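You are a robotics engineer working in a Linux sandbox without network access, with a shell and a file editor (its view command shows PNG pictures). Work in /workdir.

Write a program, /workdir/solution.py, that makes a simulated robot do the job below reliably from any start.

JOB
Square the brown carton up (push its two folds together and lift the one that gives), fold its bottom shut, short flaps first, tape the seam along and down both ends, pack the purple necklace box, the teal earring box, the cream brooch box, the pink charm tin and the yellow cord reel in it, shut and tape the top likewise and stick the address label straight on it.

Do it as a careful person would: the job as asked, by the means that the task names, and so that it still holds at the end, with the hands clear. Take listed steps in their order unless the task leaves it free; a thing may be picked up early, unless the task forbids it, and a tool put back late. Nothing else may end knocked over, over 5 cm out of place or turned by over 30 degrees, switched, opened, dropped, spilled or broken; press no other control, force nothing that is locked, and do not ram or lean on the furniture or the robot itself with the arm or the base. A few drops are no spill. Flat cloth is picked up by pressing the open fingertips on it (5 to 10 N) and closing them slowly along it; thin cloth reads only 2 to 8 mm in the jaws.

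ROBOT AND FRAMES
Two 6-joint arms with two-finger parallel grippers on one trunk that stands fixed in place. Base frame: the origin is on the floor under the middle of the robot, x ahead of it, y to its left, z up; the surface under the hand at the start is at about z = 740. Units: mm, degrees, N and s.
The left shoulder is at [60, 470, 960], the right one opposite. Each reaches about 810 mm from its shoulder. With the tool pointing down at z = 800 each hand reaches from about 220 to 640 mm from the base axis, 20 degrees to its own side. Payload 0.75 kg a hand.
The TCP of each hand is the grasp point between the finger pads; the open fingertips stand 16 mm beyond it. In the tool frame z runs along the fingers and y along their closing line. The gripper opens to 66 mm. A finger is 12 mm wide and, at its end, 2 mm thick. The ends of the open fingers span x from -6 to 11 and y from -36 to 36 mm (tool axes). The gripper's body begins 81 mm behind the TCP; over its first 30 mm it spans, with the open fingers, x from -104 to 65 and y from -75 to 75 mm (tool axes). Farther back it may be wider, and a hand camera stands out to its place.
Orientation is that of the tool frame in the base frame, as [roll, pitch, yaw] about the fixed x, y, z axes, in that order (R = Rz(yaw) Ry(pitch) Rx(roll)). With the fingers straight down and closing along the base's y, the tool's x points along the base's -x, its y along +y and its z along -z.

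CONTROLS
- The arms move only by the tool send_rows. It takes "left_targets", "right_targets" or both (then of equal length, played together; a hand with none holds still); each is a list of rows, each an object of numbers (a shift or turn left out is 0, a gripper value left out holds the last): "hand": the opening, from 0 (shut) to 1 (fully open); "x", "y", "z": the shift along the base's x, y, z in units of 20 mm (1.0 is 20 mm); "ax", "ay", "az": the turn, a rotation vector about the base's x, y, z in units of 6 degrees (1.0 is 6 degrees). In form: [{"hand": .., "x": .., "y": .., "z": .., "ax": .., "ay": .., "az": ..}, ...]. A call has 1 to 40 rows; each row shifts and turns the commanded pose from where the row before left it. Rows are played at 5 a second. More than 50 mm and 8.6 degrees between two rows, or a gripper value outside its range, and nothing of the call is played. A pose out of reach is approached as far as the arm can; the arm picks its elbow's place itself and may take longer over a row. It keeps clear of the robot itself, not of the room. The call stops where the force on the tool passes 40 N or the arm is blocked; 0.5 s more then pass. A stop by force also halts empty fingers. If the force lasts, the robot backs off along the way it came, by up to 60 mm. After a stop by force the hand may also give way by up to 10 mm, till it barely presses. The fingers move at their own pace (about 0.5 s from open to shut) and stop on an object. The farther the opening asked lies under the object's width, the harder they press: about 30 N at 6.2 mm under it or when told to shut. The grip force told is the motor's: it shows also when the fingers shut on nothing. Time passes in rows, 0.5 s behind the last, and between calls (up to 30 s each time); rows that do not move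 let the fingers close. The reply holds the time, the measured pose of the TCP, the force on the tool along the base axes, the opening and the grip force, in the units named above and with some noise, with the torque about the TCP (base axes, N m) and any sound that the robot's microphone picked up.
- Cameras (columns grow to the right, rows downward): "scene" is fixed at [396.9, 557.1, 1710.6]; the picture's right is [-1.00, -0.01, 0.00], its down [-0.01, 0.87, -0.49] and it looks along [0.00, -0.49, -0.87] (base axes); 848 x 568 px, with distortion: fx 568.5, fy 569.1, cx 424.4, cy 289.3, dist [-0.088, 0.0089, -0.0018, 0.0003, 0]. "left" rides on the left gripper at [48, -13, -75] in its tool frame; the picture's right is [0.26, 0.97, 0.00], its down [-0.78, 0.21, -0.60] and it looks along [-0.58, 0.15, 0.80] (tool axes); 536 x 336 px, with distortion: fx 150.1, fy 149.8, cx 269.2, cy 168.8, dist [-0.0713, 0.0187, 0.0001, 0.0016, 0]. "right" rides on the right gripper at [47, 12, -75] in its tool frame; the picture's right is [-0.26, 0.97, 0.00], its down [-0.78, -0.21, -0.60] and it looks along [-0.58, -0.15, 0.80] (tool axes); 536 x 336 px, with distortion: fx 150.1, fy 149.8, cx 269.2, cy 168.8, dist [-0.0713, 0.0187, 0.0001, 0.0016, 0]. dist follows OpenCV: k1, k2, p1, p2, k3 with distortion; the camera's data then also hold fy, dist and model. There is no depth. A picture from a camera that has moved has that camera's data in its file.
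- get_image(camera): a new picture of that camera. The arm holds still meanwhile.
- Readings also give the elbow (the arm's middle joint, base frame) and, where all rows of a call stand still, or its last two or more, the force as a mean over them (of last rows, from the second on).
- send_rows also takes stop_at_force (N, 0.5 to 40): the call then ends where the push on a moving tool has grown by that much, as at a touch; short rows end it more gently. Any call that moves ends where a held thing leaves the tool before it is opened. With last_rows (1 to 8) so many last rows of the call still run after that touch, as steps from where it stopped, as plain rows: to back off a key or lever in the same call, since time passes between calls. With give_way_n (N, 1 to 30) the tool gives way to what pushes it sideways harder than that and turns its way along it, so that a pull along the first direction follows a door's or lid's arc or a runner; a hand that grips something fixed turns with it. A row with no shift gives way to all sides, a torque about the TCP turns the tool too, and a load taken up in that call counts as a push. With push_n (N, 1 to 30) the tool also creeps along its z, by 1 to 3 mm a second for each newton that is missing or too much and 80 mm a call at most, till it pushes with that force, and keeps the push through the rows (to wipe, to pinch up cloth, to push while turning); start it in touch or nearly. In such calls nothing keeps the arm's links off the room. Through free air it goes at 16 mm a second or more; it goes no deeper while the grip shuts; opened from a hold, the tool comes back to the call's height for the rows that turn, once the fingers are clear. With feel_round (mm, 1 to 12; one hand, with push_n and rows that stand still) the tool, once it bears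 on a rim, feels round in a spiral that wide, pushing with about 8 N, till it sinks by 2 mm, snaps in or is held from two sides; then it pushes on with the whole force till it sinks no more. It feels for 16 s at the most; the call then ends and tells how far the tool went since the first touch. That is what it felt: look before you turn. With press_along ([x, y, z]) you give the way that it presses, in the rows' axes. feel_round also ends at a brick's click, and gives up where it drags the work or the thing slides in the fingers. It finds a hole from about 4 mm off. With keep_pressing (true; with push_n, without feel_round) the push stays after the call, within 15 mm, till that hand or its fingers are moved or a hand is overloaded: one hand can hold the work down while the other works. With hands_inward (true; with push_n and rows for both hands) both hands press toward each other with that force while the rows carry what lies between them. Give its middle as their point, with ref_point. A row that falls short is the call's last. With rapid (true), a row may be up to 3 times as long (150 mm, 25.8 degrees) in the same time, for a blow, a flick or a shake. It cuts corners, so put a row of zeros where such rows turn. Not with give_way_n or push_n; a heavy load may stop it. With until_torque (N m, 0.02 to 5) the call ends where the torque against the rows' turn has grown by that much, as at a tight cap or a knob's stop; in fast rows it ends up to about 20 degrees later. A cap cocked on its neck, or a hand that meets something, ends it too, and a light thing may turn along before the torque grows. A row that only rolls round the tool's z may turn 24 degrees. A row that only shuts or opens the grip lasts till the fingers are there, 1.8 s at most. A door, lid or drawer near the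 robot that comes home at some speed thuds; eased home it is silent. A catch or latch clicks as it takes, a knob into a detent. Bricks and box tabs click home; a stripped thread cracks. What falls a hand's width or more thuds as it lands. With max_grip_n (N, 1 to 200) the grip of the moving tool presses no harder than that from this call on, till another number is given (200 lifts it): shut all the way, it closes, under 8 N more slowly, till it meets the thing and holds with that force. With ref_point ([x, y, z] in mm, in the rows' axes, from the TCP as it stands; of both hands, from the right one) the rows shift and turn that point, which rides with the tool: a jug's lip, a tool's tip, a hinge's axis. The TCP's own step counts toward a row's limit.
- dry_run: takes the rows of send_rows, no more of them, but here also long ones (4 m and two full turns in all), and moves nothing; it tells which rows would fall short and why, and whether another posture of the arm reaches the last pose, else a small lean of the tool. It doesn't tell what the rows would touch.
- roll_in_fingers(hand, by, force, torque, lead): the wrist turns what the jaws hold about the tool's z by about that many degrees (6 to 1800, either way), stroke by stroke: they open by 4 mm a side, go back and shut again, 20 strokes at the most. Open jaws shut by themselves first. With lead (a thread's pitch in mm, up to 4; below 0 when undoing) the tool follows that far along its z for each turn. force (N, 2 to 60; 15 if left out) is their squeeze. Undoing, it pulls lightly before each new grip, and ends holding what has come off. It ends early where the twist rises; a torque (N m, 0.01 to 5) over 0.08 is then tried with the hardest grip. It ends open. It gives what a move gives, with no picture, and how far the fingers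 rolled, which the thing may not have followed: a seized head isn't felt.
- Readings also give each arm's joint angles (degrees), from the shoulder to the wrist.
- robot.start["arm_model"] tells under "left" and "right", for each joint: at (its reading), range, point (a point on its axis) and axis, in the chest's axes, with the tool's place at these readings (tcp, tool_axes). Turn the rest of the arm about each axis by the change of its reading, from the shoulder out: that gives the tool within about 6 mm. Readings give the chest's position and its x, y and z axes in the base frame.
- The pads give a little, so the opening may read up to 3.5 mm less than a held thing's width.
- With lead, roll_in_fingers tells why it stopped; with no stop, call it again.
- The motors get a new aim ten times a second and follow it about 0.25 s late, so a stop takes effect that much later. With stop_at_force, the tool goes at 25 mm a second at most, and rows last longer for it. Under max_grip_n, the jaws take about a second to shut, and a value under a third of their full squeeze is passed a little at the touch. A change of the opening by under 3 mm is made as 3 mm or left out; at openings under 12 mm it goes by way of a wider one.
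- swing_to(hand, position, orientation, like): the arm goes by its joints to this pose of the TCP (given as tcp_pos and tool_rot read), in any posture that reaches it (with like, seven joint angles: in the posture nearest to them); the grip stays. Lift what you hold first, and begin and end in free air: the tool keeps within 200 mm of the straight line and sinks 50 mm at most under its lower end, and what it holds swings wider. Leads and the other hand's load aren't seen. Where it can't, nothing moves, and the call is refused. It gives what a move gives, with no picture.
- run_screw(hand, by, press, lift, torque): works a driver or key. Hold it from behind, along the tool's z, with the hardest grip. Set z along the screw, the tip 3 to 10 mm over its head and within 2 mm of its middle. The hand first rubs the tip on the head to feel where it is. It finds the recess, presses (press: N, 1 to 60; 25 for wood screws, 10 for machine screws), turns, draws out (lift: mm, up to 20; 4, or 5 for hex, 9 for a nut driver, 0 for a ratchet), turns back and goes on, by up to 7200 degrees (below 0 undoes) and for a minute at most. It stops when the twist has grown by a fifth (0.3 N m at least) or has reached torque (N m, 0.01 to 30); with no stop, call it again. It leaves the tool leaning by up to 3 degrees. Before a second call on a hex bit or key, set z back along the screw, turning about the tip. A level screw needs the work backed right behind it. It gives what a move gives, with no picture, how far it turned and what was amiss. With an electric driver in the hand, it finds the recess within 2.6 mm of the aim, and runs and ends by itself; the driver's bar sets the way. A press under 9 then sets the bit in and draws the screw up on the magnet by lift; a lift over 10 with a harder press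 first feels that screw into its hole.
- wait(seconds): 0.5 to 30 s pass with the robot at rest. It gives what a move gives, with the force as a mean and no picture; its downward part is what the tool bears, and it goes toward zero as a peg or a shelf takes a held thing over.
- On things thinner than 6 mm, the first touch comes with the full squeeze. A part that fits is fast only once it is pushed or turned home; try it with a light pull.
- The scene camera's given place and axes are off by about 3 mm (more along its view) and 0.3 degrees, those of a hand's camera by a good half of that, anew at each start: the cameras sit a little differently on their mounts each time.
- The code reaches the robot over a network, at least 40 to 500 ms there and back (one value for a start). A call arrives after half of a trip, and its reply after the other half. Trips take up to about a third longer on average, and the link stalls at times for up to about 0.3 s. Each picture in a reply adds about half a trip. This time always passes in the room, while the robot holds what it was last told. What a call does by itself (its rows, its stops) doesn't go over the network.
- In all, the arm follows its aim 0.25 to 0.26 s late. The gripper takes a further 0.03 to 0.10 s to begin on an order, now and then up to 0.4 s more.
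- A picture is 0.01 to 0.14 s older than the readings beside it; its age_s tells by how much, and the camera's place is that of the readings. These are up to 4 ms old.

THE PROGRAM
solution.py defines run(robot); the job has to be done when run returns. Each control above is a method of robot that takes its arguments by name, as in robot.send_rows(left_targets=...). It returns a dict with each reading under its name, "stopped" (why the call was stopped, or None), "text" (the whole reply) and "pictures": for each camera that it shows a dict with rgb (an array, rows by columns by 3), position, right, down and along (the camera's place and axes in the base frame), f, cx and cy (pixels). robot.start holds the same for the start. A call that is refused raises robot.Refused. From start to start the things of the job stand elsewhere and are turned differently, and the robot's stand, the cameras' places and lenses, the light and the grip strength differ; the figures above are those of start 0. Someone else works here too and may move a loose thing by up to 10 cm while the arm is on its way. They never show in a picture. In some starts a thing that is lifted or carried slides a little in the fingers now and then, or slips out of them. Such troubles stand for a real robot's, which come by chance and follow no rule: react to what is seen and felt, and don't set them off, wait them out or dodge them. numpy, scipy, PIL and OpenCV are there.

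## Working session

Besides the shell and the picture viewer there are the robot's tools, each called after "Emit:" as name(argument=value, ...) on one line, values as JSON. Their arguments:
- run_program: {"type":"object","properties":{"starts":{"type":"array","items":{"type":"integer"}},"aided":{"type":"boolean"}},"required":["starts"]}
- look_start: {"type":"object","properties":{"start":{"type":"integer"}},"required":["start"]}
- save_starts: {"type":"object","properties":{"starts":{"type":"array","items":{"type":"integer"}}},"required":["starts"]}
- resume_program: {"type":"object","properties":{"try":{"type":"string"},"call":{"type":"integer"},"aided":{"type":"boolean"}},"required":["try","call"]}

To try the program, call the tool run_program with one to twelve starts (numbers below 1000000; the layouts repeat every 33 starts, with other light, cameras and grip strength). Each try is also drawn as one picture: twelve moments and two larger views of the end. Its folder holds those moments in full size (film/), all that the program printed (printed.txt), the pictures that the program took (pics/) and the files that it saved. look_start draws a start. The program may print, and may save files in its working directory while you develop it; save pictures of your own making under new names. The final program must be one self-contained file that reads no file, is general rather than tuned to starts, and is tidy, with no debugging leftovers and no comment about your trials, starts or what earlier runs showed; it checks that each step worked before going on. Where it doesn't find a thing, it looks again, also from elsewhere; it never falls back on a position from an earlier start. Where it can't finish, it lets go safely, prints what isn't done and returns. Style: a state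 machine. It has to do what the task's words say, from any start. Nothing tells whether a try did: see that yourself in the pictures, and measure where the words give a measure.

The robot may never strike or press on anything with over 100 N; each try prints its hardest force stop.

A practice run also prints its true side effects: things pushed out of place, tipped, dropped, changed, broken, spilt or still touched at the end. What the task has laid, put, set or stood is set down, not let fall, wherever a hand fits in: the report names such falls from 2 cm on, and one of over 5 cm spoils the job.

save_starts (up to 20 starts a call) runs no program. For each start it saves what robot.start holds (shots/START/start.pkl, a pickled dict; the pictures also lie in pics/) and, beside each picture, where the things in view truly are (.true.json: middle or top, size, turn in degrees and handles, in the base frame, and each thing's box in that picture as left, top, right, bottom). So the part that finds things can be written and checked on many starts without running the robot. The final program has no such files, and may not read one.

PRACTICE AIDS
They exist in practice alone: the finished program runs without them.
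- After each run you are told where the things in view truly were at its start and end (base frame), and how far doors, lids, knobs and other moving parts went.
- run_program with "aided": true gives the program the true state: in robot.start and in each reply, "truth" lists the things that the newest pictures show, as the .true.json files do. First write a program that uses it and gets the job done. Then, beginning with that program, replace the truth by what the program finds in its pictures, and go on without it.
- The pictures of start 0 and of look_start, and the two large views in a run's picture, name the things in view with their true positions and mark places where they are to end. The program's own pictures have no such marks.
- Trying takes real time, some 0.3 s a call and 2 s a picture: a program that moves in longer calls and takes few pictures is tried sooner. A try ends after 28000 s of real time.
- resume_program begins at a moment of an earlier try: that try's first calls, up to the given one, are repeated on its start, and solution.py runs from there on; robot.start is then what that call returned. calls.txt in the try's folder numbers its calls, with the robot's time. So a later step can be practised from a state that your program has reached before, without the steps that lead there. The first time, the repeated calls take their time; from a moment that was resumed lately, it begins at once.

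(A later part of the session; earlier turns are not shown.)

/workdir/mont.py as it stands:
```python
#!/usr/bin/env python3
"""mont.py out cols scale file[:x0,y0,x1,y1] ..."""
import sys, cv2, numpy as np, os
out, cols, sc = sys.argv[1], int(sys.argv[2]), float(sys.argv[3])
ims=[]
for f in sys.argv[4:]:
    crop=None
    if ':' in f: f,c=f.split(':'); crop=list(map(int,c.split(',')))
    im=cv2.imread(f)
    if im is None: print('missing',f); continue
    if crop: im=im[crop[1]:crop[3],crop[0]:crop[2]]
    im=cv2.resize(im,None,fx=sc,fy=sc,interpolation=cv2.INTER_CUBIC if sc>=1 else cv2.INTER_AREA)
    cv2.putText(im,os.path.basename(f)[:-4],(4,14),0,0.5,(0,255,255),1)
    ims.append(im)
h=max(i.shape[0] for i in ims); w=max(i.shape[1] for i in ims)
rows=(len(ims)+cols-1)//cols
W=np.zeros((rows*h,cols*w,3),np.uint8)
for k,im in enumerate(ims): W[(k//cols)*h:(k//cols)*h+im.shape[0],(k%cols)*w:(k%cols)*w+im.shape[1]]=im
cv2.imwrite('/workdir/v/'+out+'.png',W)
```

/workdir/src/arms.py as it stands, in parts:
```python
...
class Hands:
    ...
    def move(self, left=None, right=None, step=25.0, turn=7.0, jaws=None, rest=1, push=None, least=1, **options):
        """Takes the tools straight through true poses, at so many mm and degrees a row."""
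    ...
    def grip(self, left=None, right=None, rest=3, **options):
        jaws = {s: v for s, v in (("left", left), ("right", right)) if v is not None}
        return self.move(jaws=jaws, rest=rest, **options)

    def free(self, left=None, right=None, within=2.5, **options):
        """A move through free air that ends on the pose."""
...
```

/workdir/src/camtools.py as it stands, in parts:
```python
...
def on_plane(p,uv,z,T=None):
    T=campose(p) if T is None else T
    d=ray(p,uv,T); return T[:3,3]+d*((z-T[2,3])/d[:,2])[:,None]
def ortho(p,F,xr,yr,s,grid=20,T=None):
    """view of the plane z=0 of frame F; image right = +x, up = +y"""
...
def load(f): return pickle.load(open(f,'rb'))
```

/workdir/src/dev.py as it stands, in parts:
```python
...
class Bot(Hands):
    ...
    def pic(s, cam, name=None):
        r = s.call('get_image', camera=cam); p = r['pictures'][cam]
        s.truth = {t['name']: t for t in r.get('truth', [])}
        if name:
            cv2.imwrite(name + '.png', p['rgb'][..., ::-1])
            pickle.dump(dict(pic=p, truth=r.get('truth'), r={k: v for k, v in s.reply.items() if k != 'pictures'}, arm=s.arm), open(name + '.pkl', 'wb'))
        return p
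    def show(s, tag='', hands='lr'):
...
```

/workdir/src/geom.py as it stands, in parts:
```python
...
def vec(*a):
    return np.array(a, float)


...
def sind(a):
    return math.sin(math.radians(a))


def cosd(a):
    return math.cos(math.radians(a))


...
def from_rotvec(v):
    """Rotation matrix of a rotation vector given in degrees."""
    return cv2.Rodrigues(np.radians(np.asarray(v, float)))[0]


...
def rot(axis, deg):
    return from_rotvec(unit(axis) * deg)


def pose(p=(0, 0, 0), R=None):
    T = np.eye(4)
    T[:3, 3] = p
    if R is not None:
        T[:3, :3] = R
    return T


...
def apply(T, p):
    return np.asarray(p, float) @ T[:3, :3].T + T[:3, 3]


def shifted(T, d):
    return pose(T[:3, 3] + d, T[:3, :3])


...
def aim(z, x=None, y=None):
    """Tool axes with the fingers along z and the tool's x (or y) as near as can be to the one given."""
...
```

View /workdir/runs/030_start0/film.png

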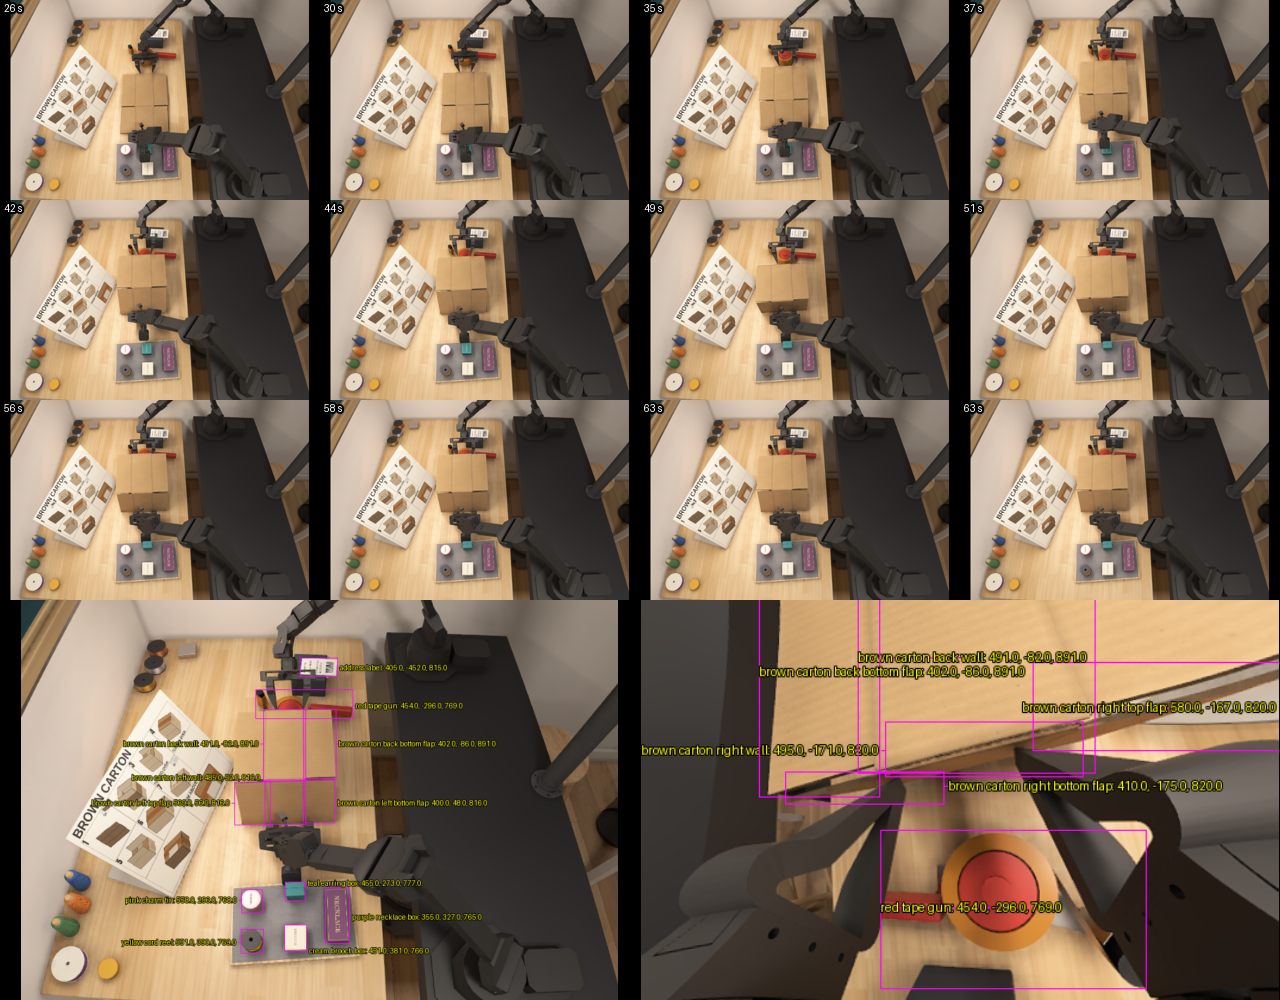

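```bash
cd /workdir && ls v; cat src/camtools.py; cat exp/a6.py exp/a7.py
```

```text
m.png
m0.png
m1.png
m2.png
sheet.png
from geom import *
import pickle
def K(p): return np.array([[p['f'],0,p['cx']],[0,p.get('fy',p['f']),p['cy']],[0,0,1.]])
def campose(p):
    R=np.column_stack([p['right'],p['down'],p['along']]); u,_,vt=np.linalg.svd(R)
    return pose(p['position'],u@vt)
def project(p,P,T=None):
    T=campose(p) if T is None else T
    Q=apply(inv(T),np.asarray(P,float).reshape(-1,3))
    x=Q[:,0]/Q[:,2]; y=Q[:,1]/Q[:,2]; k1,k2,p1,p2,k3=p.get('dist',np.zeros(5))
    r=x*x+y*y; g=1+k1*r+k2*r*r+k3*r**3
    return np.column_stack([p['f']*(x*g+2*p1*x*y+p2*(r+2*x*x))+p['cx'],p.get('fy',p['f'])*(y*g+p1*(r+2*y*y)+2*p2*x*y)+p['cy']])
def ray(p,uv,T=None):
    T=campose(p) if T is None else T
    n=cv2.undistortPointsIter(np.asarray(uv,float).reshape(-1,1,2),K(p),np.asarray(p['dist']),None,None,(3,50,1e-9)).reshape(-1,2)
    return np.column_stack([n,np.ones(len(n))])@T[:3,:3].T
def on_plane(p,uv,z,T=None):
    T=campose(p) if T is None else T
    d=ray(p,uv,T); return T[:3,3]+d*((z-T[2,3])/d[:,2])[:,None]
def ortho(p,F,xr,yr,s,grid=20,T=None):
    """view of the plane z=0 of frame F; image right = +x, up = +y"""
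    xs=np.arange(xr[0],xr[1],1/s); ys=np.arange(yr[1],yr[0],-1/s)
    gx,gy=np.meshgrid(xs,ys); P=apply(F,np.stack([gx,gy,0*gx],-1).reshape(-1,3))
    uv=project(p,P,T).reshape(*gx.shape,2).astype(np.float32)
    im=cv2.remap(p['rgb'][...,::-1],uv[...,0],uv[...,1],cv2.INTER_CUBIC).copy()
    if grid:
        o=im.copy()
        for x in range(int(np.ceil(xr[0]/grid))*grid,xr[1],grid):
            u=int((x-xr[0])*s); cv2.line(o,(u,0),(u,o.shape[0]),(255,255,0),1); cv2.putText(im,str(x),(u+1,10),0,0.35,(255,0,0),1)
        for y in range(int(np.ceil(yr[0]/grid))*grid,yr[1],grid):
            u=int((yr[1]-y)*s); cv2.line(o,(0,u),(o.shape[1],u),(255,255,0),1); cv2.putText(im,str(y),(0,u-1),0,0.35,(255,0,0),1)
        im=cv2.addWeighted(im,0.75,o,0.25,0)
    return im
def load(f): return pickle.load(open(f,'rb'))
import sys; sys.path.insert(0,'/workdir/src')
from vision0 import *
import pickle
np.set_printoptions(precision=1, suppress=True, linewidth=200)
def tcp(r,h): return pose(r[h+'_tcp_pos'],Rotation.from_euler('xyz',r[h+'_tool_rot'],degrees=True).as_matrix())
def rect(F,sx,sy,z,step=8):
    c=np.array([[1,1],[1,-1],[-1,-1],[-1,1]])*[sx/2,sy/2]; P=[];D=[]
    for a,b in zip(c,np.roll(c,-1,0)):
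        n=max(3,int(np.linalg.norm(b-a)/step))
        for s in (np.arange(n)+.5)/n: P.append([*(a+(b-a)*s),z]); D.append([*unit(b-a),0])
    return apply(F,P),np.array(D)@F[:3,:3].T
def circ(F,r,z,n=20):
    a=np.linspace(0,2*np.pi,n,endpoint=False)
    return apply(F,np.c_[r*np.cos(a),r*np.sin(a),0*a+z]),np.c_[-np.sin(a),np.cos(a),0*a]@F[:3,:3].T
def model(T):
    E=[]
    for n in ('purple necklace box','teal earring box','cream brooch box','label feeder','address label'):
        t=T[n]; E.append(rect(pose(t['centre'],rot(Z,t['yaw'])),t['size'][0],t['size'][1],t['size'][2]/2,6))
    for n in ('pink charm tin','yellow cord reel'):
        t=T[n]; E.append(circ(pose(t['centre']),t['size'][0]/2,t['size'][2]/2))
    t=T['grey project board']; E.append(rect(pose(t['centre'],rot(Z,t['yaw'])),182,292,5.5))
    t=T['red tape gun']; G=pose(t['centre'],rot(Z,t['yaw']))
    E.append(circ(G@pose([38.5,9,0]),37.5,25,40)); E.append(circ(G@pose([141.5,-50,0]),12,28,10))
    t=T['brown carton']; C=pose(t['centre'],rot(Z,t['yaw']))
    E.append(rect(C@pose([75,0,0]),370,254,8))
    return np.vstack([e[0] for e in E]),np.vstack([e[1] for e in E])
def fit(v,P,D,T0,tool,draw=None):
    dark=(v.lab[...,0]<28).astype(np.uint8); n,l=cv2.connectedComponents(dark)
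    m=np.isin(l,[k for k in np.unique(l[-5:]) if k>0]).astype(np.uint8)
    v.free=1-cv2.dilate(m,np.ones((9,9),np.uint8))
    def cam(x): return pose(tool+x[:3],from_rotvec(x[3:]))@pose(-tool)@T0
    g=[cv2.Sobel(v.lab,cv2.CV_32F,*d,ksize=3)/8 for d in((1,0),(0,1))]
    mag=np.minimum(np.sqrt((g[0]**2+g[1]**2).sum(-1)),6); mag=cv2.GaussianBlur(mag,(0,0),1.0)*v.free
    rng=np.random.default_rng(0)
    uv=v.project(P,T0); ok=v.sees(uv,8)&(apply(inv(T0),P)[:,2]>50)
    if ok.sum()<60: return None
    mu=np.zeros(6); sd=vec(6,6,6,2.5,2.5,2.5); Cv=np.diag(sd**2)
    for it in range(8):
        xs=rng.multivariate_normal(mu,Cv,250); sc=np.array([v.sample(v.project(P[ok],cam(x))[None],mag).mean() for x in xs])
        e=xs[np.argsort(-sc)[:25]]; mu=e.mean(0); Cv=0.7*np.cov(e.T)+0.3*Cv
    x=mu
    for reach in (4,3,2,2):
        T=cam(x); uv=v.project(P,T); ok=v.sees(uv)&(apply(inv(T),P)[:,2]>50); Q=P[ok]; uv=uv[ok]
        t=v.project(Q+D[ok],T)-uv; t/=np.linalg.norm(t,axis=1)[:,None]; n=t[:,::-1]*[1,-1]
        s,gr=v.profiles(uv,n,reach,0.25); m=np.linalg.norm(gr,axis=-1); k=m.argmax(1); good=(k>0)&(k<len(s)-1)&(m.max(1)>2)
        tgt=uv+n*s[k][:,None]
        for i in range(4):
            r=((v.project(Q,cam(x))-tgt)*n).sum(1)
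            J=np.array([((v.project(Q,cam(x+d*0.01))-tgt)*n).sum(1)-r for d in np.eye(6)]).T/0.01
            w=good/(1+(r/0.6)**2)/0.7**2; H=J.T@(J*w[:,None])+np.diag(1/(2*sd)**2)
            x=x-np.linalg.solve(H,J.T@(w*r)+x/(2*sd)**2)
    if draw is not None:
        im=cv2.resize(v.rgb[...,::-1],None,fx=1.5,fy=1.5,interpolation=cv2.INTER_CUBIC)
        for p in v.project(Q,cam(x))*1.5+.25: cv2.circle(im,tuple(np.int32(p*16)),12,(0,255,0),-1,cv2.LINE_AA,4)
        draw.append(im)
    return x,np.sqrt(np.diag(np.linalg.inv(H))),(good&(abs(r)<1)).mean(),ok.sum(),np.linalg.inv(H)
if __name__=='__main__':
  out={}; ims=[]
  for st in (0,7,29):
    log=pickle.load(open(f'/workdir/runs/008_start{st}/log.pkl','rb'))
    T={t['name']:t for d in log if 'left' in d for h in SIDE for t in d[h][1]}
    P,D=model(T)
    for h in SIDE:
        for i,d in enumerate(log):
            if h not in d: continue
            v=View(d[h][0]); Tt=tcp(d['r'],h); res=fit(v,P,D,v.T,Tt[:3,3],ims if st==0 and h=='right' else None)
            if res is None: continue
            q=np.array(d['r'][h+'_joint angles'])[[0,1,3,4,5,6]]
            out[st,h,i]=dict(q=q,x=res[0],sd=res[1],cov=res[4],inl=res[2],n=res[3],T=Tt,tag=d['tag'],cmd=d['cmd'][h],cam=v.T)
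            if st==0: print(h,i,q,res[0],res[1],'%.2f'%res[2],res[3])
  pickle.dump(out,open('/workdir/exp/hid.pkl','wb'))
  cv2.imwrite('/workdir/v/m.png',np.vstack([np.hstack(ims[i:i+4:2]) for i in (0,4,8)]))
import sys; sys.path.insert(0,'/workdir/src')
from geom import *
import pickle
from scipy.optimize import least_squares
np.set_printoptions(precision=1, suppress=True, linewidth=200)
D=pickle.load(open('/workdir/exp/hid.pkl','rb'))
def grav(h,q):
    T,e,w=forward(h,q); J=jacobian(h,q); ax=J[3:].T; s=shoulder(h)
    m=[((s+e)/2,0.8,1),((e+w)/2,0.9,2),(w+T[:3,2]*90-T[:3,0]*15,0.9,5)]
    pts=[s,s,e,w,w,w]
    return np.array([sum(ax[j]@np.cross((c-pts[j])/1000,-Z*9.81*k) for c,k,last in m if j<=last) for j in range(6)])
def basis(h,d,kinds):
    q=d['q']; J=jacobian(h,q); R=d['T'][:3,:3]; B=[];S=[]
    if 'off' in kinds: B+=list(J.T); S+=[2]*6
    if 'tool' in kinds:
        B+=[np.r_[R[:,i],0,0,0] for i in range(3)]+[np.r_[0,0,0,R[:,i]] for i in range(3)]; S+=[4]*3+[3]*3
    g=grav(h,q)
    if 'flex' in kinds: B+=[J[:,j]*g[j] for j in (1,2,3,4)]; S+=[.3,.5,2,2]
    if 'dir' in kinds:
        e=inverse(h,d['cmd'])[0]-q; B+=[J[:,j]*np.clip(e[j]*3,-1,1) for j in range(6)]; S+=[.5]*6
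    if 'base' in kinds: B+=[np.r_[np.eye(3)[i],0,0,0] for i in range(3)]+[np.r_[np.radians(np.cross(a,d['T'][:3,3]-shoulder(h))),a] for a in (X,Y)]; S+=[4]*3+[1,1]
    if 'gain' in kinds: B+=[J[:,j]*(q[j]-[25,0,100,0,60,0][j])/57 for j in range(6)]; S+=[1]*6
    return np.array(B).T,np.array(S)
for kinds in (['off'],['tool'],['off','tool'],['off','tool','flex'],['off','tool','dir'],['off','tool','base'],['off','tool','gain']):
    print(kinds)
    for st in (0,7,29):
        for h in SIDE:
            ds=[d for k,d in D.items() if k[:2]==(st,h) and d['inl']>0.6]
            Bs=[basis(h,d,kinds)[0] for d in ds]; S=basis(h,ds[0],kinds)[1]
            Ls=[np.linalg.cholesky(np.linalg.inv(4*d['cov']+np.diag([1,1,1,.04,.04,.04]))).T for d in ds]
            f=lambda p:np.concatenate([L@(B@p-d['x']) for B,L,d in zip(Bs,Ls,ds)]+[p/S])
            s=least_squares(f,0*S,loss='soft_l1'); r=np.array([B@s.x-d['x'] for B,d in zip(Bs,ds)])
            print('  ',st,h,len(ds),'cost %.1f'%(s.cost/len(ds)),1.48*np.median(abs(r),0),s.x)
```

View /workdir/v/sheet.png

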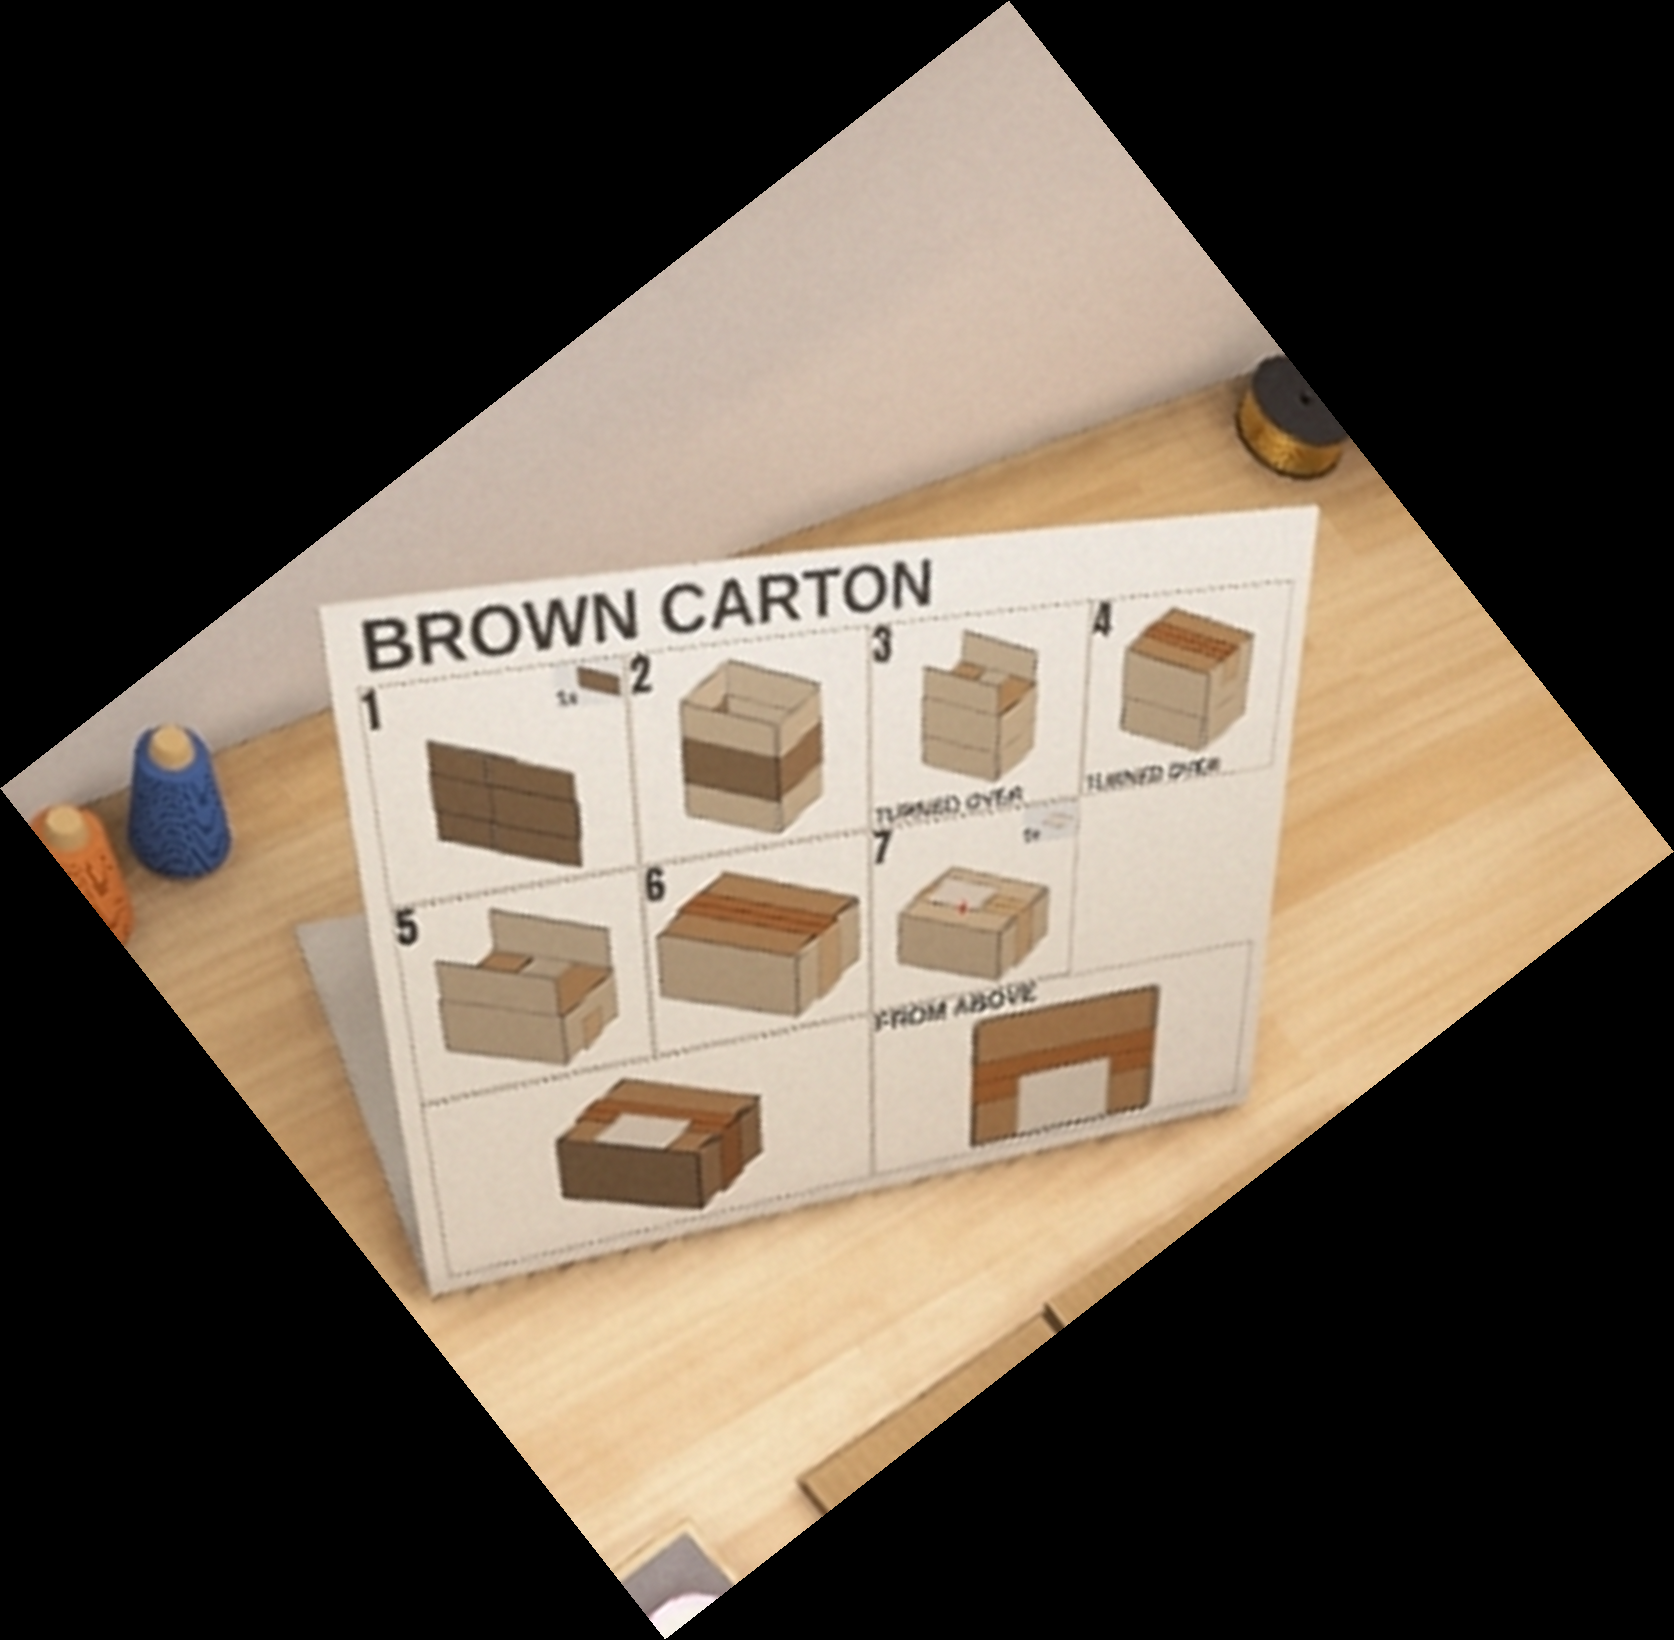

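```bash
cd /workdir && cat > src/bodies.py <<'EOF'
from geom import *

# ---------------------------------------------------------------- shapes

TABLE = 740.0
CARD, LENGTH, WIDTH, FLAP = 3.5, 220.0, 150.0, 76.5
WALLS = ("front", "left", "back", "right")
SHORT, LONG = ("left", "right"), ("front", "back")
BOTTOM, TOP = -1, 1


class Box:
    """A block: its middle and axes, and its size."""

    def __init__(self, T, size, name=""):
        self.T, self.half, self.name = T, np.asarray(size, float) / 2, name

    def distance(self, P):
        d = np.abs((P - self.T[:3, 3]) @ self.T[:3, :3]) - self.half
        return np.linalg.norm(np.maximum(d, 0), axis=-1) + np.minimum(d.max(-1), 0)

    def corners(self):
        return apply(self.T, self.half * [[x, y, z] for x in (-1, 1) for y in (-1, 1) for z in (-1, 1)])

    def skin(self, step=15.0):
        axes = [np.linspace(-h, h, max(2, math.ceil(2 * h / step) + 1)) for h in self.half]
        P = np.stack(np.meshgrid(*axes), -1).reshape(-1, 3)
        return apply(self.T, P[(np.abs(P) > self.half - 1e-6).any(1)])


def block(x, y, z, T=np.eye(4), name=""):
    """A box between limits along the axes of a frame."""
    limits = np.array([x, y, z], float)
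    return Box(T @ pose(limits.mean(1)), limits[:, 1] - limits[:, 0], name)


class Carton:
    """The carton: x runs along it to the left wall, y to the back wall and z to its top."""

    def __init__(self, T, corner=2.0, flaps=None):
        self.T, self.corner = T, corner
        self.flaps = dict(flaps or {(end, wall): 0.0 for end in (BOTTOM, TOP) for wall in WALLS})

    def copy(self, T=None, corner=None):
        return Carton(self.T if T is None else T, self.corner if corner is None else corner, self.flaps)

    @staticmethod
    def span(wall):
        return (LENGTH, 101.0) if wall in LONG else (WIDTH, 94.0)

    def wall(self, wall):
        """The middle of a wall: y points out of the carton and z to its top."""
        across = vec(-cosd(self.corner), sind(self.corner), 0)
        sign = 1 if wall in ("left", "back") else -1
        out, middle = (Y, across * WIDTH / 2) if wall in LONG else (np.cross(across, Z), X * LENGTH / 2)
        return self.T @ pose(sign * (middle + out * CARD / 2), aim(Z, y=sign * out))

    def flap(self, end, wall, angle=None):
        """The middle of a flap's crease: y points out of its outer face and z to its free edge."""
        angle = self.flaps[end, wall] if angle is None else angle
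        return self.wall(wall) @ pose(end * Z * self.span(wall)[1] / 2, aim(end * Z, y=Y) @ rot(X, angle))

    def boxes(self):
        out = [Box(self.wall(w), (self.span(w)[0], CARD, self.span(w)[1]), f"{w} wall") for w in WALLS]
        return out + [Box(self.flap(e, w) @ pose(Z * FLAP / 2), (self.span(w)[0] - 2 * CARD, CARD, FLAP),
                          f"{w} {'top' if e == TOP else 'bottom'} flap") for e, w in self.flaps]


FINGER_SLICES = [(z, np.interp(z, (-72, -36, 16), (-27, -27, -4)), np.interp(z, (-72, -36, 16), (23, 23, 9)),
                  np.interp(z, (-72, -36, 16), (5, 3, 0)), np.interp(z, (-72, -36, 16), (26, 24, 2)))
                 for z in (16, 10, 4, -4, -12, -24, -36, -54, -72)]
FINGER = np.array([[x, y, z] for z, x0, x1, y0, y1 in FINGER_SLICES for x in np.linspace(x0, x1, 3) for y in (y0, y1)])
PALM = [block((-35, 25), (-75, 75), (-108, -72)), block((40, 60), (-23, 23), (-88, -65)),
        block((-40, 28), (-32, 32), (-165, -108)), block((-25, 25), (-35, 35), (-222, -165)),
        block((-21, 21), (-22, 22), (-33, 0), pose((-82.5, 0, -102), rot(Y, 25))), block((-75, -35), (-22, 22), (-140, -105))]
PALM_POINTS = np.vstack([box.skin(18) for box in PALM])


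def fingers(opening):
    return np.vstack([(FINGER + [0, opening / 2, 0]) * [1, s, 1] for s in (1, -1)])


def clearance(P, boxes):
    """How near a cloud of points comes to some boxes, and to which."""
    return min(((box.distance(P).min(), box.name) for box in boxes), default=(1e3, ""))
EOF
cat >> src/dev.py <<'EOF'
from bodies import *
def carton_true(b, guess=None):
    """fit the carton model to the truth of the last pictures"""
    c = (guess or b.mem['carton']).copy(); T0 = c.T; obs = []
    for k, t in b.truth.items():
        if not k.startswith('brown carton'): continue
        w = k.split()[2:]
        if not w: obs.append(('wall', 'front', t))
        elif w[1] == 'wall':
            obs.append(('wall', w[0], t)); c.corner = t['now'] if w[0] != 'back' else 180 - t['now']
        else:
            e = TOP if w[1] == 'top' else BOTTOM; c.flaps[e, w[0]] = t['now']; obs.append((e, w[0], t))
    if not obs: return c
    def res(v):
        c.T = pose(T0[:3, 3] + v[:3], from_rotvec(v[3:]) @ T0[:3, :3]); r = [v * 0.003]
        for e, w, t in obs:
            if e == 'wall': r.append(c.wall(w)[:3, 3] - t['centre'])
            else:
                F = c.flap(e, w); r += [F[:3, 3] - t['pivot'], apply(F, Z * FLAP / 2) - t['centre'], 60 * np.cross(F[:3, 0], t['axis'])]
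        return np.concatenate(r)
    s = least_squares(res, np.ones(6) * 0.01); r = res(s.x); c.err = np.abs(r[6:]).max(); b.mem['carton'] = c
    return c
def see(b, name=None, cams=('scene',), quiet=False):
    seen = {}
    for cam in cams: b.pic(cam, name and name + '_' + cam[0]); seen.update(b.truth)
    b.truth = seen; b.mem.setdefault('things', {}).update({k: v for k, v in seen.items() if not k.startswith('brown')})
    if 'carton' not in b.mem:
        t = seen['brown carton']; A = rot(Z, t['yaw'] + 180) @ X; b.mem['carton'] = Carton(pose(t['centre'], np.column_stack([A, Z, np.cross(A, Z)])))
    c = carton_true(b); f = lambda v, m='%.0f': ','.join(m % x for x in v)
    if not quiet: print(f'    {name} c={f(c.T[:3,3])} x={f(c.T[:3,0],"%.2f")} z={f(c.T[:3,2],"%.2f")} th={c.corner:.1f} B={f([c.flaps[BOTTOM,w] for w in WALLS])} T={f([c.flaps[TOP,w] for w in WALLS])} err={getattr(c,"err",0):.1f}')
    return c
EOF
cat > exp/c1.py <<'EOF'
import sys; sys.path.insert(0,'/workdir/src')
from dev import *
import camtools as ct
class B: pass
for f in ('a15','a55','a98','rel0','rel5'):
    d=pickle.load(open(f'/workdir/runs/030_start0/{f}_s.pkl','rb')); b=B(); b.mem={}; b.truth={t['name']:t for t in d['truth']}
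    t=b.truth['brown carton']; A=rot(Z,93)@X
    c=carton_true(b,Carton(pose(t['centre'],np.column_stack([A,Z,np.cross(A,Z)]))))
    print(f,c.T[:3,3],c.corner,c.err)
print([k for k in b.truth])
# platform corner
p=pickle.load(open('/workdir/shots/0/start.pkl','rb'))['pictures']['scene']
for z in (740,780,800,833):
    print(z,ct.on_plane(p,[[522,52],[690,52],[535,390],[515,520],[493,55]],z)[:,:2].tolist())
EOF
python3 exp/c1.py; python3 mont.py m 3 0.6 shots/{1,7,12,20,29,31}/pics/*scene.png
```

```text
Traceback (most recent call last):
  File "/workdir/exp/c1.py", line 8, in <module>
    c=carton_true(b,Carton(pose(t['centre'],np.column_stack([A,Z,np.cross(A,Z)]))))
  File "/workdir/src/dev.py", line 97, in carton_true
    elif w[1] == 'wall':
         ~^^^
IndexError: list index out of range
```

View /workdir/v/m.png

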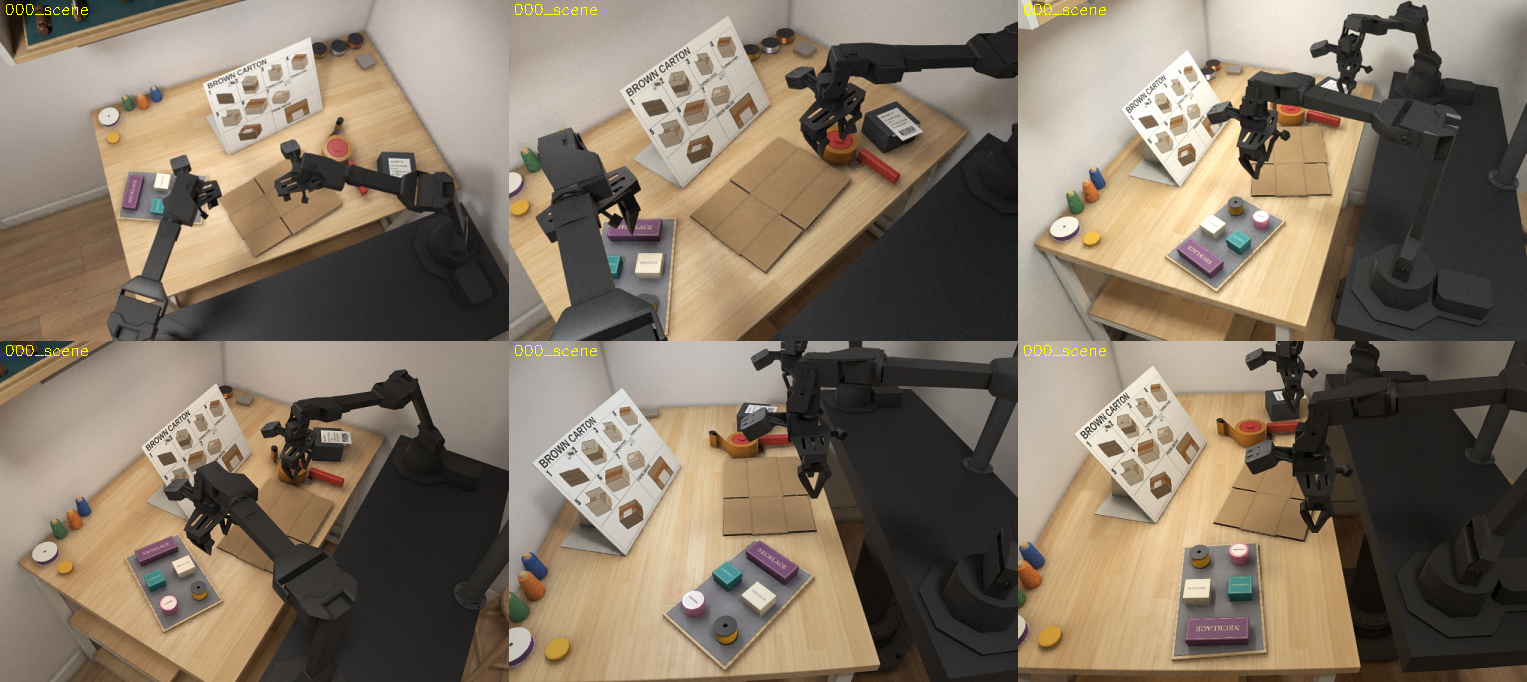

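```bash
cd /workdir && python3 - <<'EOF'
import sys; sys.path.insert(0,'/workdir/src')
from dev import *
import camtools as ct, glob
names={}
for f in glob.glob('runs/0[12]*/*.pkl')+glob.glob('runs/030*/*.pkl'):
    d=pickle.load(open(f,'rb'))
    if isinstance(d,dict) and d.get('truth'):
        for t in d['truth']: names.setdefault(t['name'],(f,t))
for k,v in names.items():
    if not any(w in k for w in ('flap',' wall','box','tin','reel')): print(v)
p=pickle.load(open('/workdir/shots/0/start.pkl','rb'))['pictures']['scene']
for z in (740,780,800,833):
    print(z,ct.on_plane(p,[[522,52],[690,52],[535,390],[515,520],[493,55]],z)[:,:2].round().tolist())
EOF
```

```text
('runs/015_start0/a2_s.pkl', {'name': 'brown carton inside', 'top': [424.0, 98.0, 827.0], 'size': [208.0, 138.0], 'yaw': -88.0})
('runs/015_start0/a2_s.pkl', {'name': 'address label', 'centre': [405.0, -452.0, 815.0], 'size': [76.0, 114.0, 0.0], 'yaw': -93.0, 'tilt': 0, 'foot_top_z': [814.0, 816.0]})
('runs/015_start0/a2_s.pkl', {'name': 'red tape gun', 'centre': [450.0, -293.0, 769.0], 'size': [307.0, 125.0, 58.0], 'yaw': -3.0, 'tilt': 0, 'foot_top_z': [740.0, 798.0], 'handles': [[356.0, -305.0, 769.0]]})
('runs/015_start0/a2_s.pkl', {'name': 'grey project board', 'centre': [460.0, 336.0, 745.0], 'size': [190.0, 300.0, 11.0], 'yaw': 95.0, 'tilt': 0, 'foot_top_z': [740.0, 751.0]})
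('runs/015_start0/a_r.pkl', {'name': 'brown carton', 'centre': [454.0, 92.0, 759.0], 'size': [220.0, 101.0, 4.0], 'yaw': -88.0, 'tilt': 9, 'foot_top_z': [740.0, 779.0]})
('runs/023_start0/h0.pkl', {'name': 'label feeder', 'centre': [431.0, -453.0, 777.0], 'size': [120.0, 118.0, 75.0], 'yaw': -93.0, 'tilt': 0, 'foot_top_z': [740.0, 815.0]})
740 [[149.0, -697.0], [-305.0, -716.0], [201.0, 218.0], [251.0, 440.0], [226.0, -684.0]]
780 [[160.0, -646.0], [-276.0, -663.0], [209.0, 232.0], [257.0, 445.0], [233.0, -633.0]]
800 [[165.0, -620.0], [-261.0, -637.0], [213.0, 239.0], [260.0, 447.0], [237.0, -607.0]]
833 [[173.0, -577.0], [-237.0, -594.0], [220.0, 251.0], [265.0, 451.0], [243.0, -565.0]]
```

```bash
cd /workdir && sed -i "s/if not k.startswith('brown carton'): continue/if not k.startswith('brown carton') or 'inside' in k: continue/" src/dev.py && python3 exp/c1.py | head -5 && python3 - <<'EOF'
import sys; sys.path.insert(0,'/workdir/src')
from dev import *
import camtools as ct
ims=[]
for s in (0,1,20,29):
    p=pickle.load(open(f'/workdir/shots/{s}/start.pkl','rb'))['pictures']['scene']
    im=ct.ortho(p,pose((0,0,833)),(-50,350),(-700,700),0.6,grid=50); ims.append(np.clip(im.astype(float)**0.7*6,0,255).astype(np.uint8))
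cv2.imwrite('v/m.png',np.hstack(ims))
EOF
```

```text
a15 [478.4  15.4 760. ] 11.800000000000011 0.6452588959664354
a55 [489.2 -49.2 803.7] 52.099999999999994 0.7131475904212721
a98 [491.  -27.5 818. ] 98.0 0.749794109840991
rel0 [489.3 -32.9 847.5] 74.9 0.697628066138634
rel5 [489.8 -59.3 818. ] 70.4 0.7750613809820095
```

View /workdir/v/m.png

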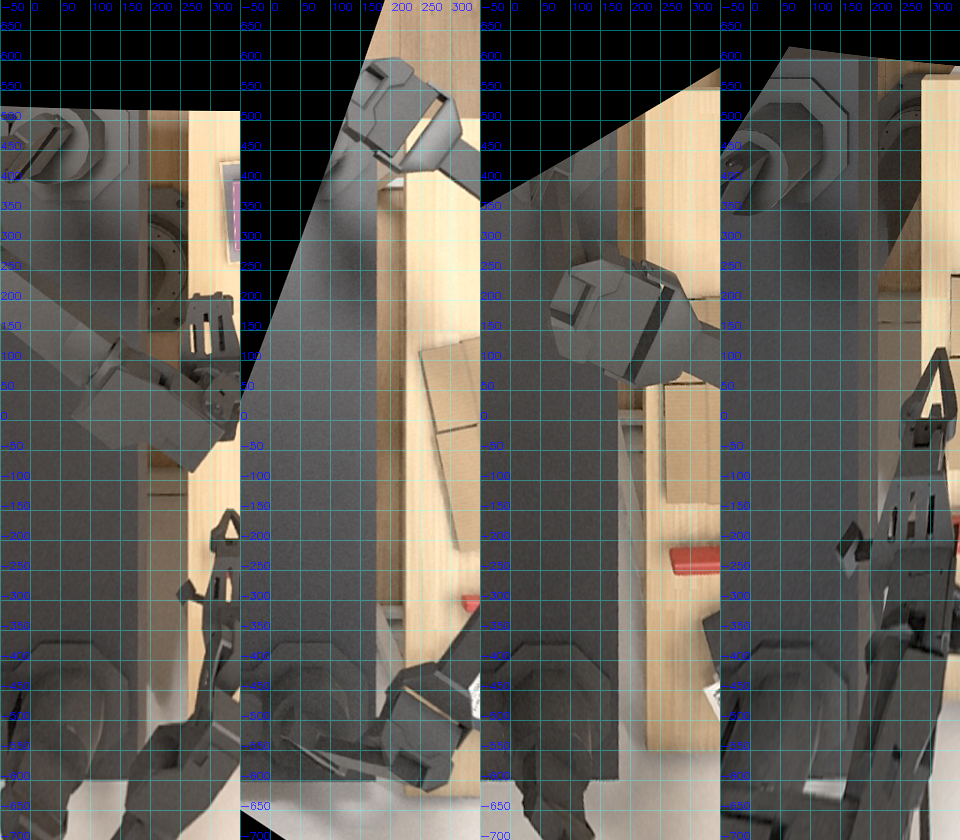

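```bash
cd /workdir && tail -3 runs/030_start0/calls.txt | cut -c1-150
cat > solution.py <<'EOF'
import sys; sys.path.insert(0,'/workdir/src')
from dev import *
def flap_grip(c,end,wall,pitch,depth,up=0):
    """tool pose on a short flap of the lying tube; the D405 up"""
    F=c.flap(end,wall); l=F[:3,2]; t=F[:3,0]*np.sign(F[2,0])
    z=-l*cosd(pitch)-t*sind(pitch)
    return pose(apply(F,Z*(FLAP-depth))+t*up,aim(z,x=-t))
def run(robot):
    b=Bot(robot); A=rot(Z,93)@X
    b.move(left=shifted(b.L.goal,Z*60+A*10),right=shifted(b.R.goal,-A*30+Z*20),step=8)
    c=see(b,'free')
    G={s:flap_grip(c,BOTTOM,s,30,30,10) for s in SIDE}
    back={s:shifted(G[s],-G[s][:3,2]*70) for s in SIDE}
    b.move(left=shifted(b.L.goal,Z*80),right=shifted(b.R.goal,Z*20-A*20))
    b.free(**{s:[shifted(back[s],Z*70+A*SIDE[s]*30),back[s]] for s in SIDE},jaws=dict(left=40,right=40)); b.show('back'); c=see(b,'back',('scene','left','right'))
    b.free(**G,step=10); b.show('at'); c=see(b,'at',('scene','left','right'))
    b.grip(left=0,right=0); b.show('grip'); c=see(b,'grip')
EOF
```

```text
47 60.6 s get_image
48 62.6 s send_rows
49 63.0 s get_image
```

Emit:
resume_program(try="runs/030_start0", call=48, aided=true)

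```text
start 0: the program crashed; ended at 68 s after 3 calls; force stops 0; side effects: none; picture: runs/031_start0/film.png
truly, at the start (base frame, mm): brown carton middle [484.0, 89.0, 742.0], turned -87.0 degrees; purple necklace box middle [355.0, 327.0, 765.0], turned 92.0 degrees; teal earring box middle [459.0, 288.0, 767.0], turned 92.0 degrees; cream brooch box middle [451.0, 381.0, 766.0], turned 92.0 degrees; pink charm tin middle [558.0, 296.0, 768.0], turned 95.0 degrees; yellow cord reel middle [551.0, 390.0, 769.0], turned 95.0 degrees; address label middle [405.0, -452.0, 815.0], turned -93.0 degrees; brown carton back bottom flap middle [402.0, -65.0, 751.0], turned to 0.0 degrees (shut 90.0, open 0.0); brown carton back wall middle [491.0, -61.0, 751.0], turned to 178.0 degrees (shut 90.0, open 0.0); brown carton front bottom flap middle [396.0, 85.0, 742.0], turned to 0.0 degrees (shut 90.0, open 0.0); brown carton left bottom flap middle [398.0, 120.0, 748.0], turned to 0.0 degrees (shut 90.0, open 0.0); brown carton back top flap middle [580.0, -57.0, 751.0], turned to 0.0 degrees (shut 90.0, open 0.0); brown carton left wall middle [483.0, 124.0, 748.0], turned to 2.0 degrees (shut 90.0, open 0.0); red tape gun middle [450.0, -293.0, 769.0], turned -3.0 degrees; grey project board middle [460.0, 336.0, 745.0], turned 95.0 degrees; brown carton front top flap middle [573.0, 92.0, 742.0], turned to 0.0 degrees (shut 90.0, open 0.0)
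truly, at the end (base frame, mm): brown carton middle [489.0, -27.0, 742.0], turned -86.0 degrees; purple necklace box middle [355.0, 327.0, 765.0], turned 92.0 degrees; brown carton inside top [445.0, -29.0, 818.0], turned -86.0 degrees; teal earring box middle [454.0, 274.0, 777.0], turned 94.0 degrees; cream brooch box middle [451.0, 381.0, 766.0], turned 92.0 degrees; pink charm tin middle [558.0, 296.0, 768.0], turned 95.0 degrees; yellow cord reel middle [551.0, 390.0, 769.0], turned 95.0 degrees; address label middle [405.0, -452.0, 815.0], turned -93.0 degrees; brown carton left wall middle [486.0, 29.0, 796.0], turned to 42.4 degrees (shut 90.0, open 0.0); brown carton back wall middle [496.0, -137.0, 847.0], turned to 137.6 degrees (shut 90.0, open 0.0); brown carton left bottom flap middle [401.0, 24.0, 796.0], turned to 0.0 degrees (shut 90.0, open 0.0); brown carton right wall middle [499.0, -193.0, 793.0], turned to 42.4 degrees (shut 90.0, open 0.0); brown carton left top flap middle [571.0, 34.0, 796.0], turned to 0.0 degrees (shut 90.0, open 0.0); brown carton back bottom flap middle [407.0, -143.0, 847.0], turned to 0.0 degrees (shut 90.0, open 0.0); red tape gun middle [454.0, -296.0, 769.0], turned -5.0 degrees; brown carton right bottom flap middle [415.0, -198.0, 793.0], turned to 0.3 degrees (shut 90.0, open 0.0)
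truly, parts that move: brown carton back bottom flap turns from 90 (shut) to 0 (open) degrees: 0 at the start, 0 to 0 on the way, 0 at the end; brown carton back wall turns from 90 (shut) to 0 (open) degrees: 178 at the start, 82 to 178 on the way, 137.6 at the end; brown carton front bottom flap turns from 90 (shut) to 0 (open) degrees: 0 at the start, 0 to 0.7 on the way, 0.6 at the end; brown carton left bottom flap turns from 90 (shut) to 0 (open) degrees: 0 at the start, 0 to 0 on the way, 0 at the end; brown carton back top flap turns from 90 (shut) to 0 (open) degrees: 0 at the start, 0 to 0 on the way, 0 at the end; brown carton left wall turns from 90 (shut) to 0 (open) degrees: 2 at the start, 2 to 98 on the way, 42.4 at the end; brown carton front top flap turns from 90 (shut) to 0 (open) degrees: 0 at the start, 0 to 0 on the way, 0 at the end; brown carton right bottom flap turns from 90 (shut) to 0 (open) degrees: 0.1 at the start, 0.1 to 0.3 on the way, 0.3 at the end
    free c=493,-82,795 x=-0.06,1.00,0.00 z=1.00,0.06,0.00 th=42.4 B=0,0,0,0 T=0,0,0,0 err=0.7
Traceback (most recent call last):
  File "solution.py", line 15, in run
    b.free(**{s:[shifted(back[s],Z*70+A*SIDE[s]*30),back[s]] for s in SIDE},jaws=dict(left=40,right=40)); b.show('back'); c=see(b,'back',('scene','left','right'))
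    ~~~~~~^^^^^^^^^^^^^^^^^^^^^^^^^^^^^^^^^^^^^^^^^^^^^^^^^^^^^^^^^^^^^^^^^^^^^^^^^^^^^^^^^^^^^^^^^^^^^^
  File "/workdir/src/arms.py", line 198, in free
    stopped = self.move(**ways, **options)
  File "/workdir/src/arms.py", line 178, in move
    raise Trouble(f"the {s} hand cannot reach {np.round(T[:3, 3])}")
arms.Trouble: the right hand cannot reach [ 381. -263.  902.]
```

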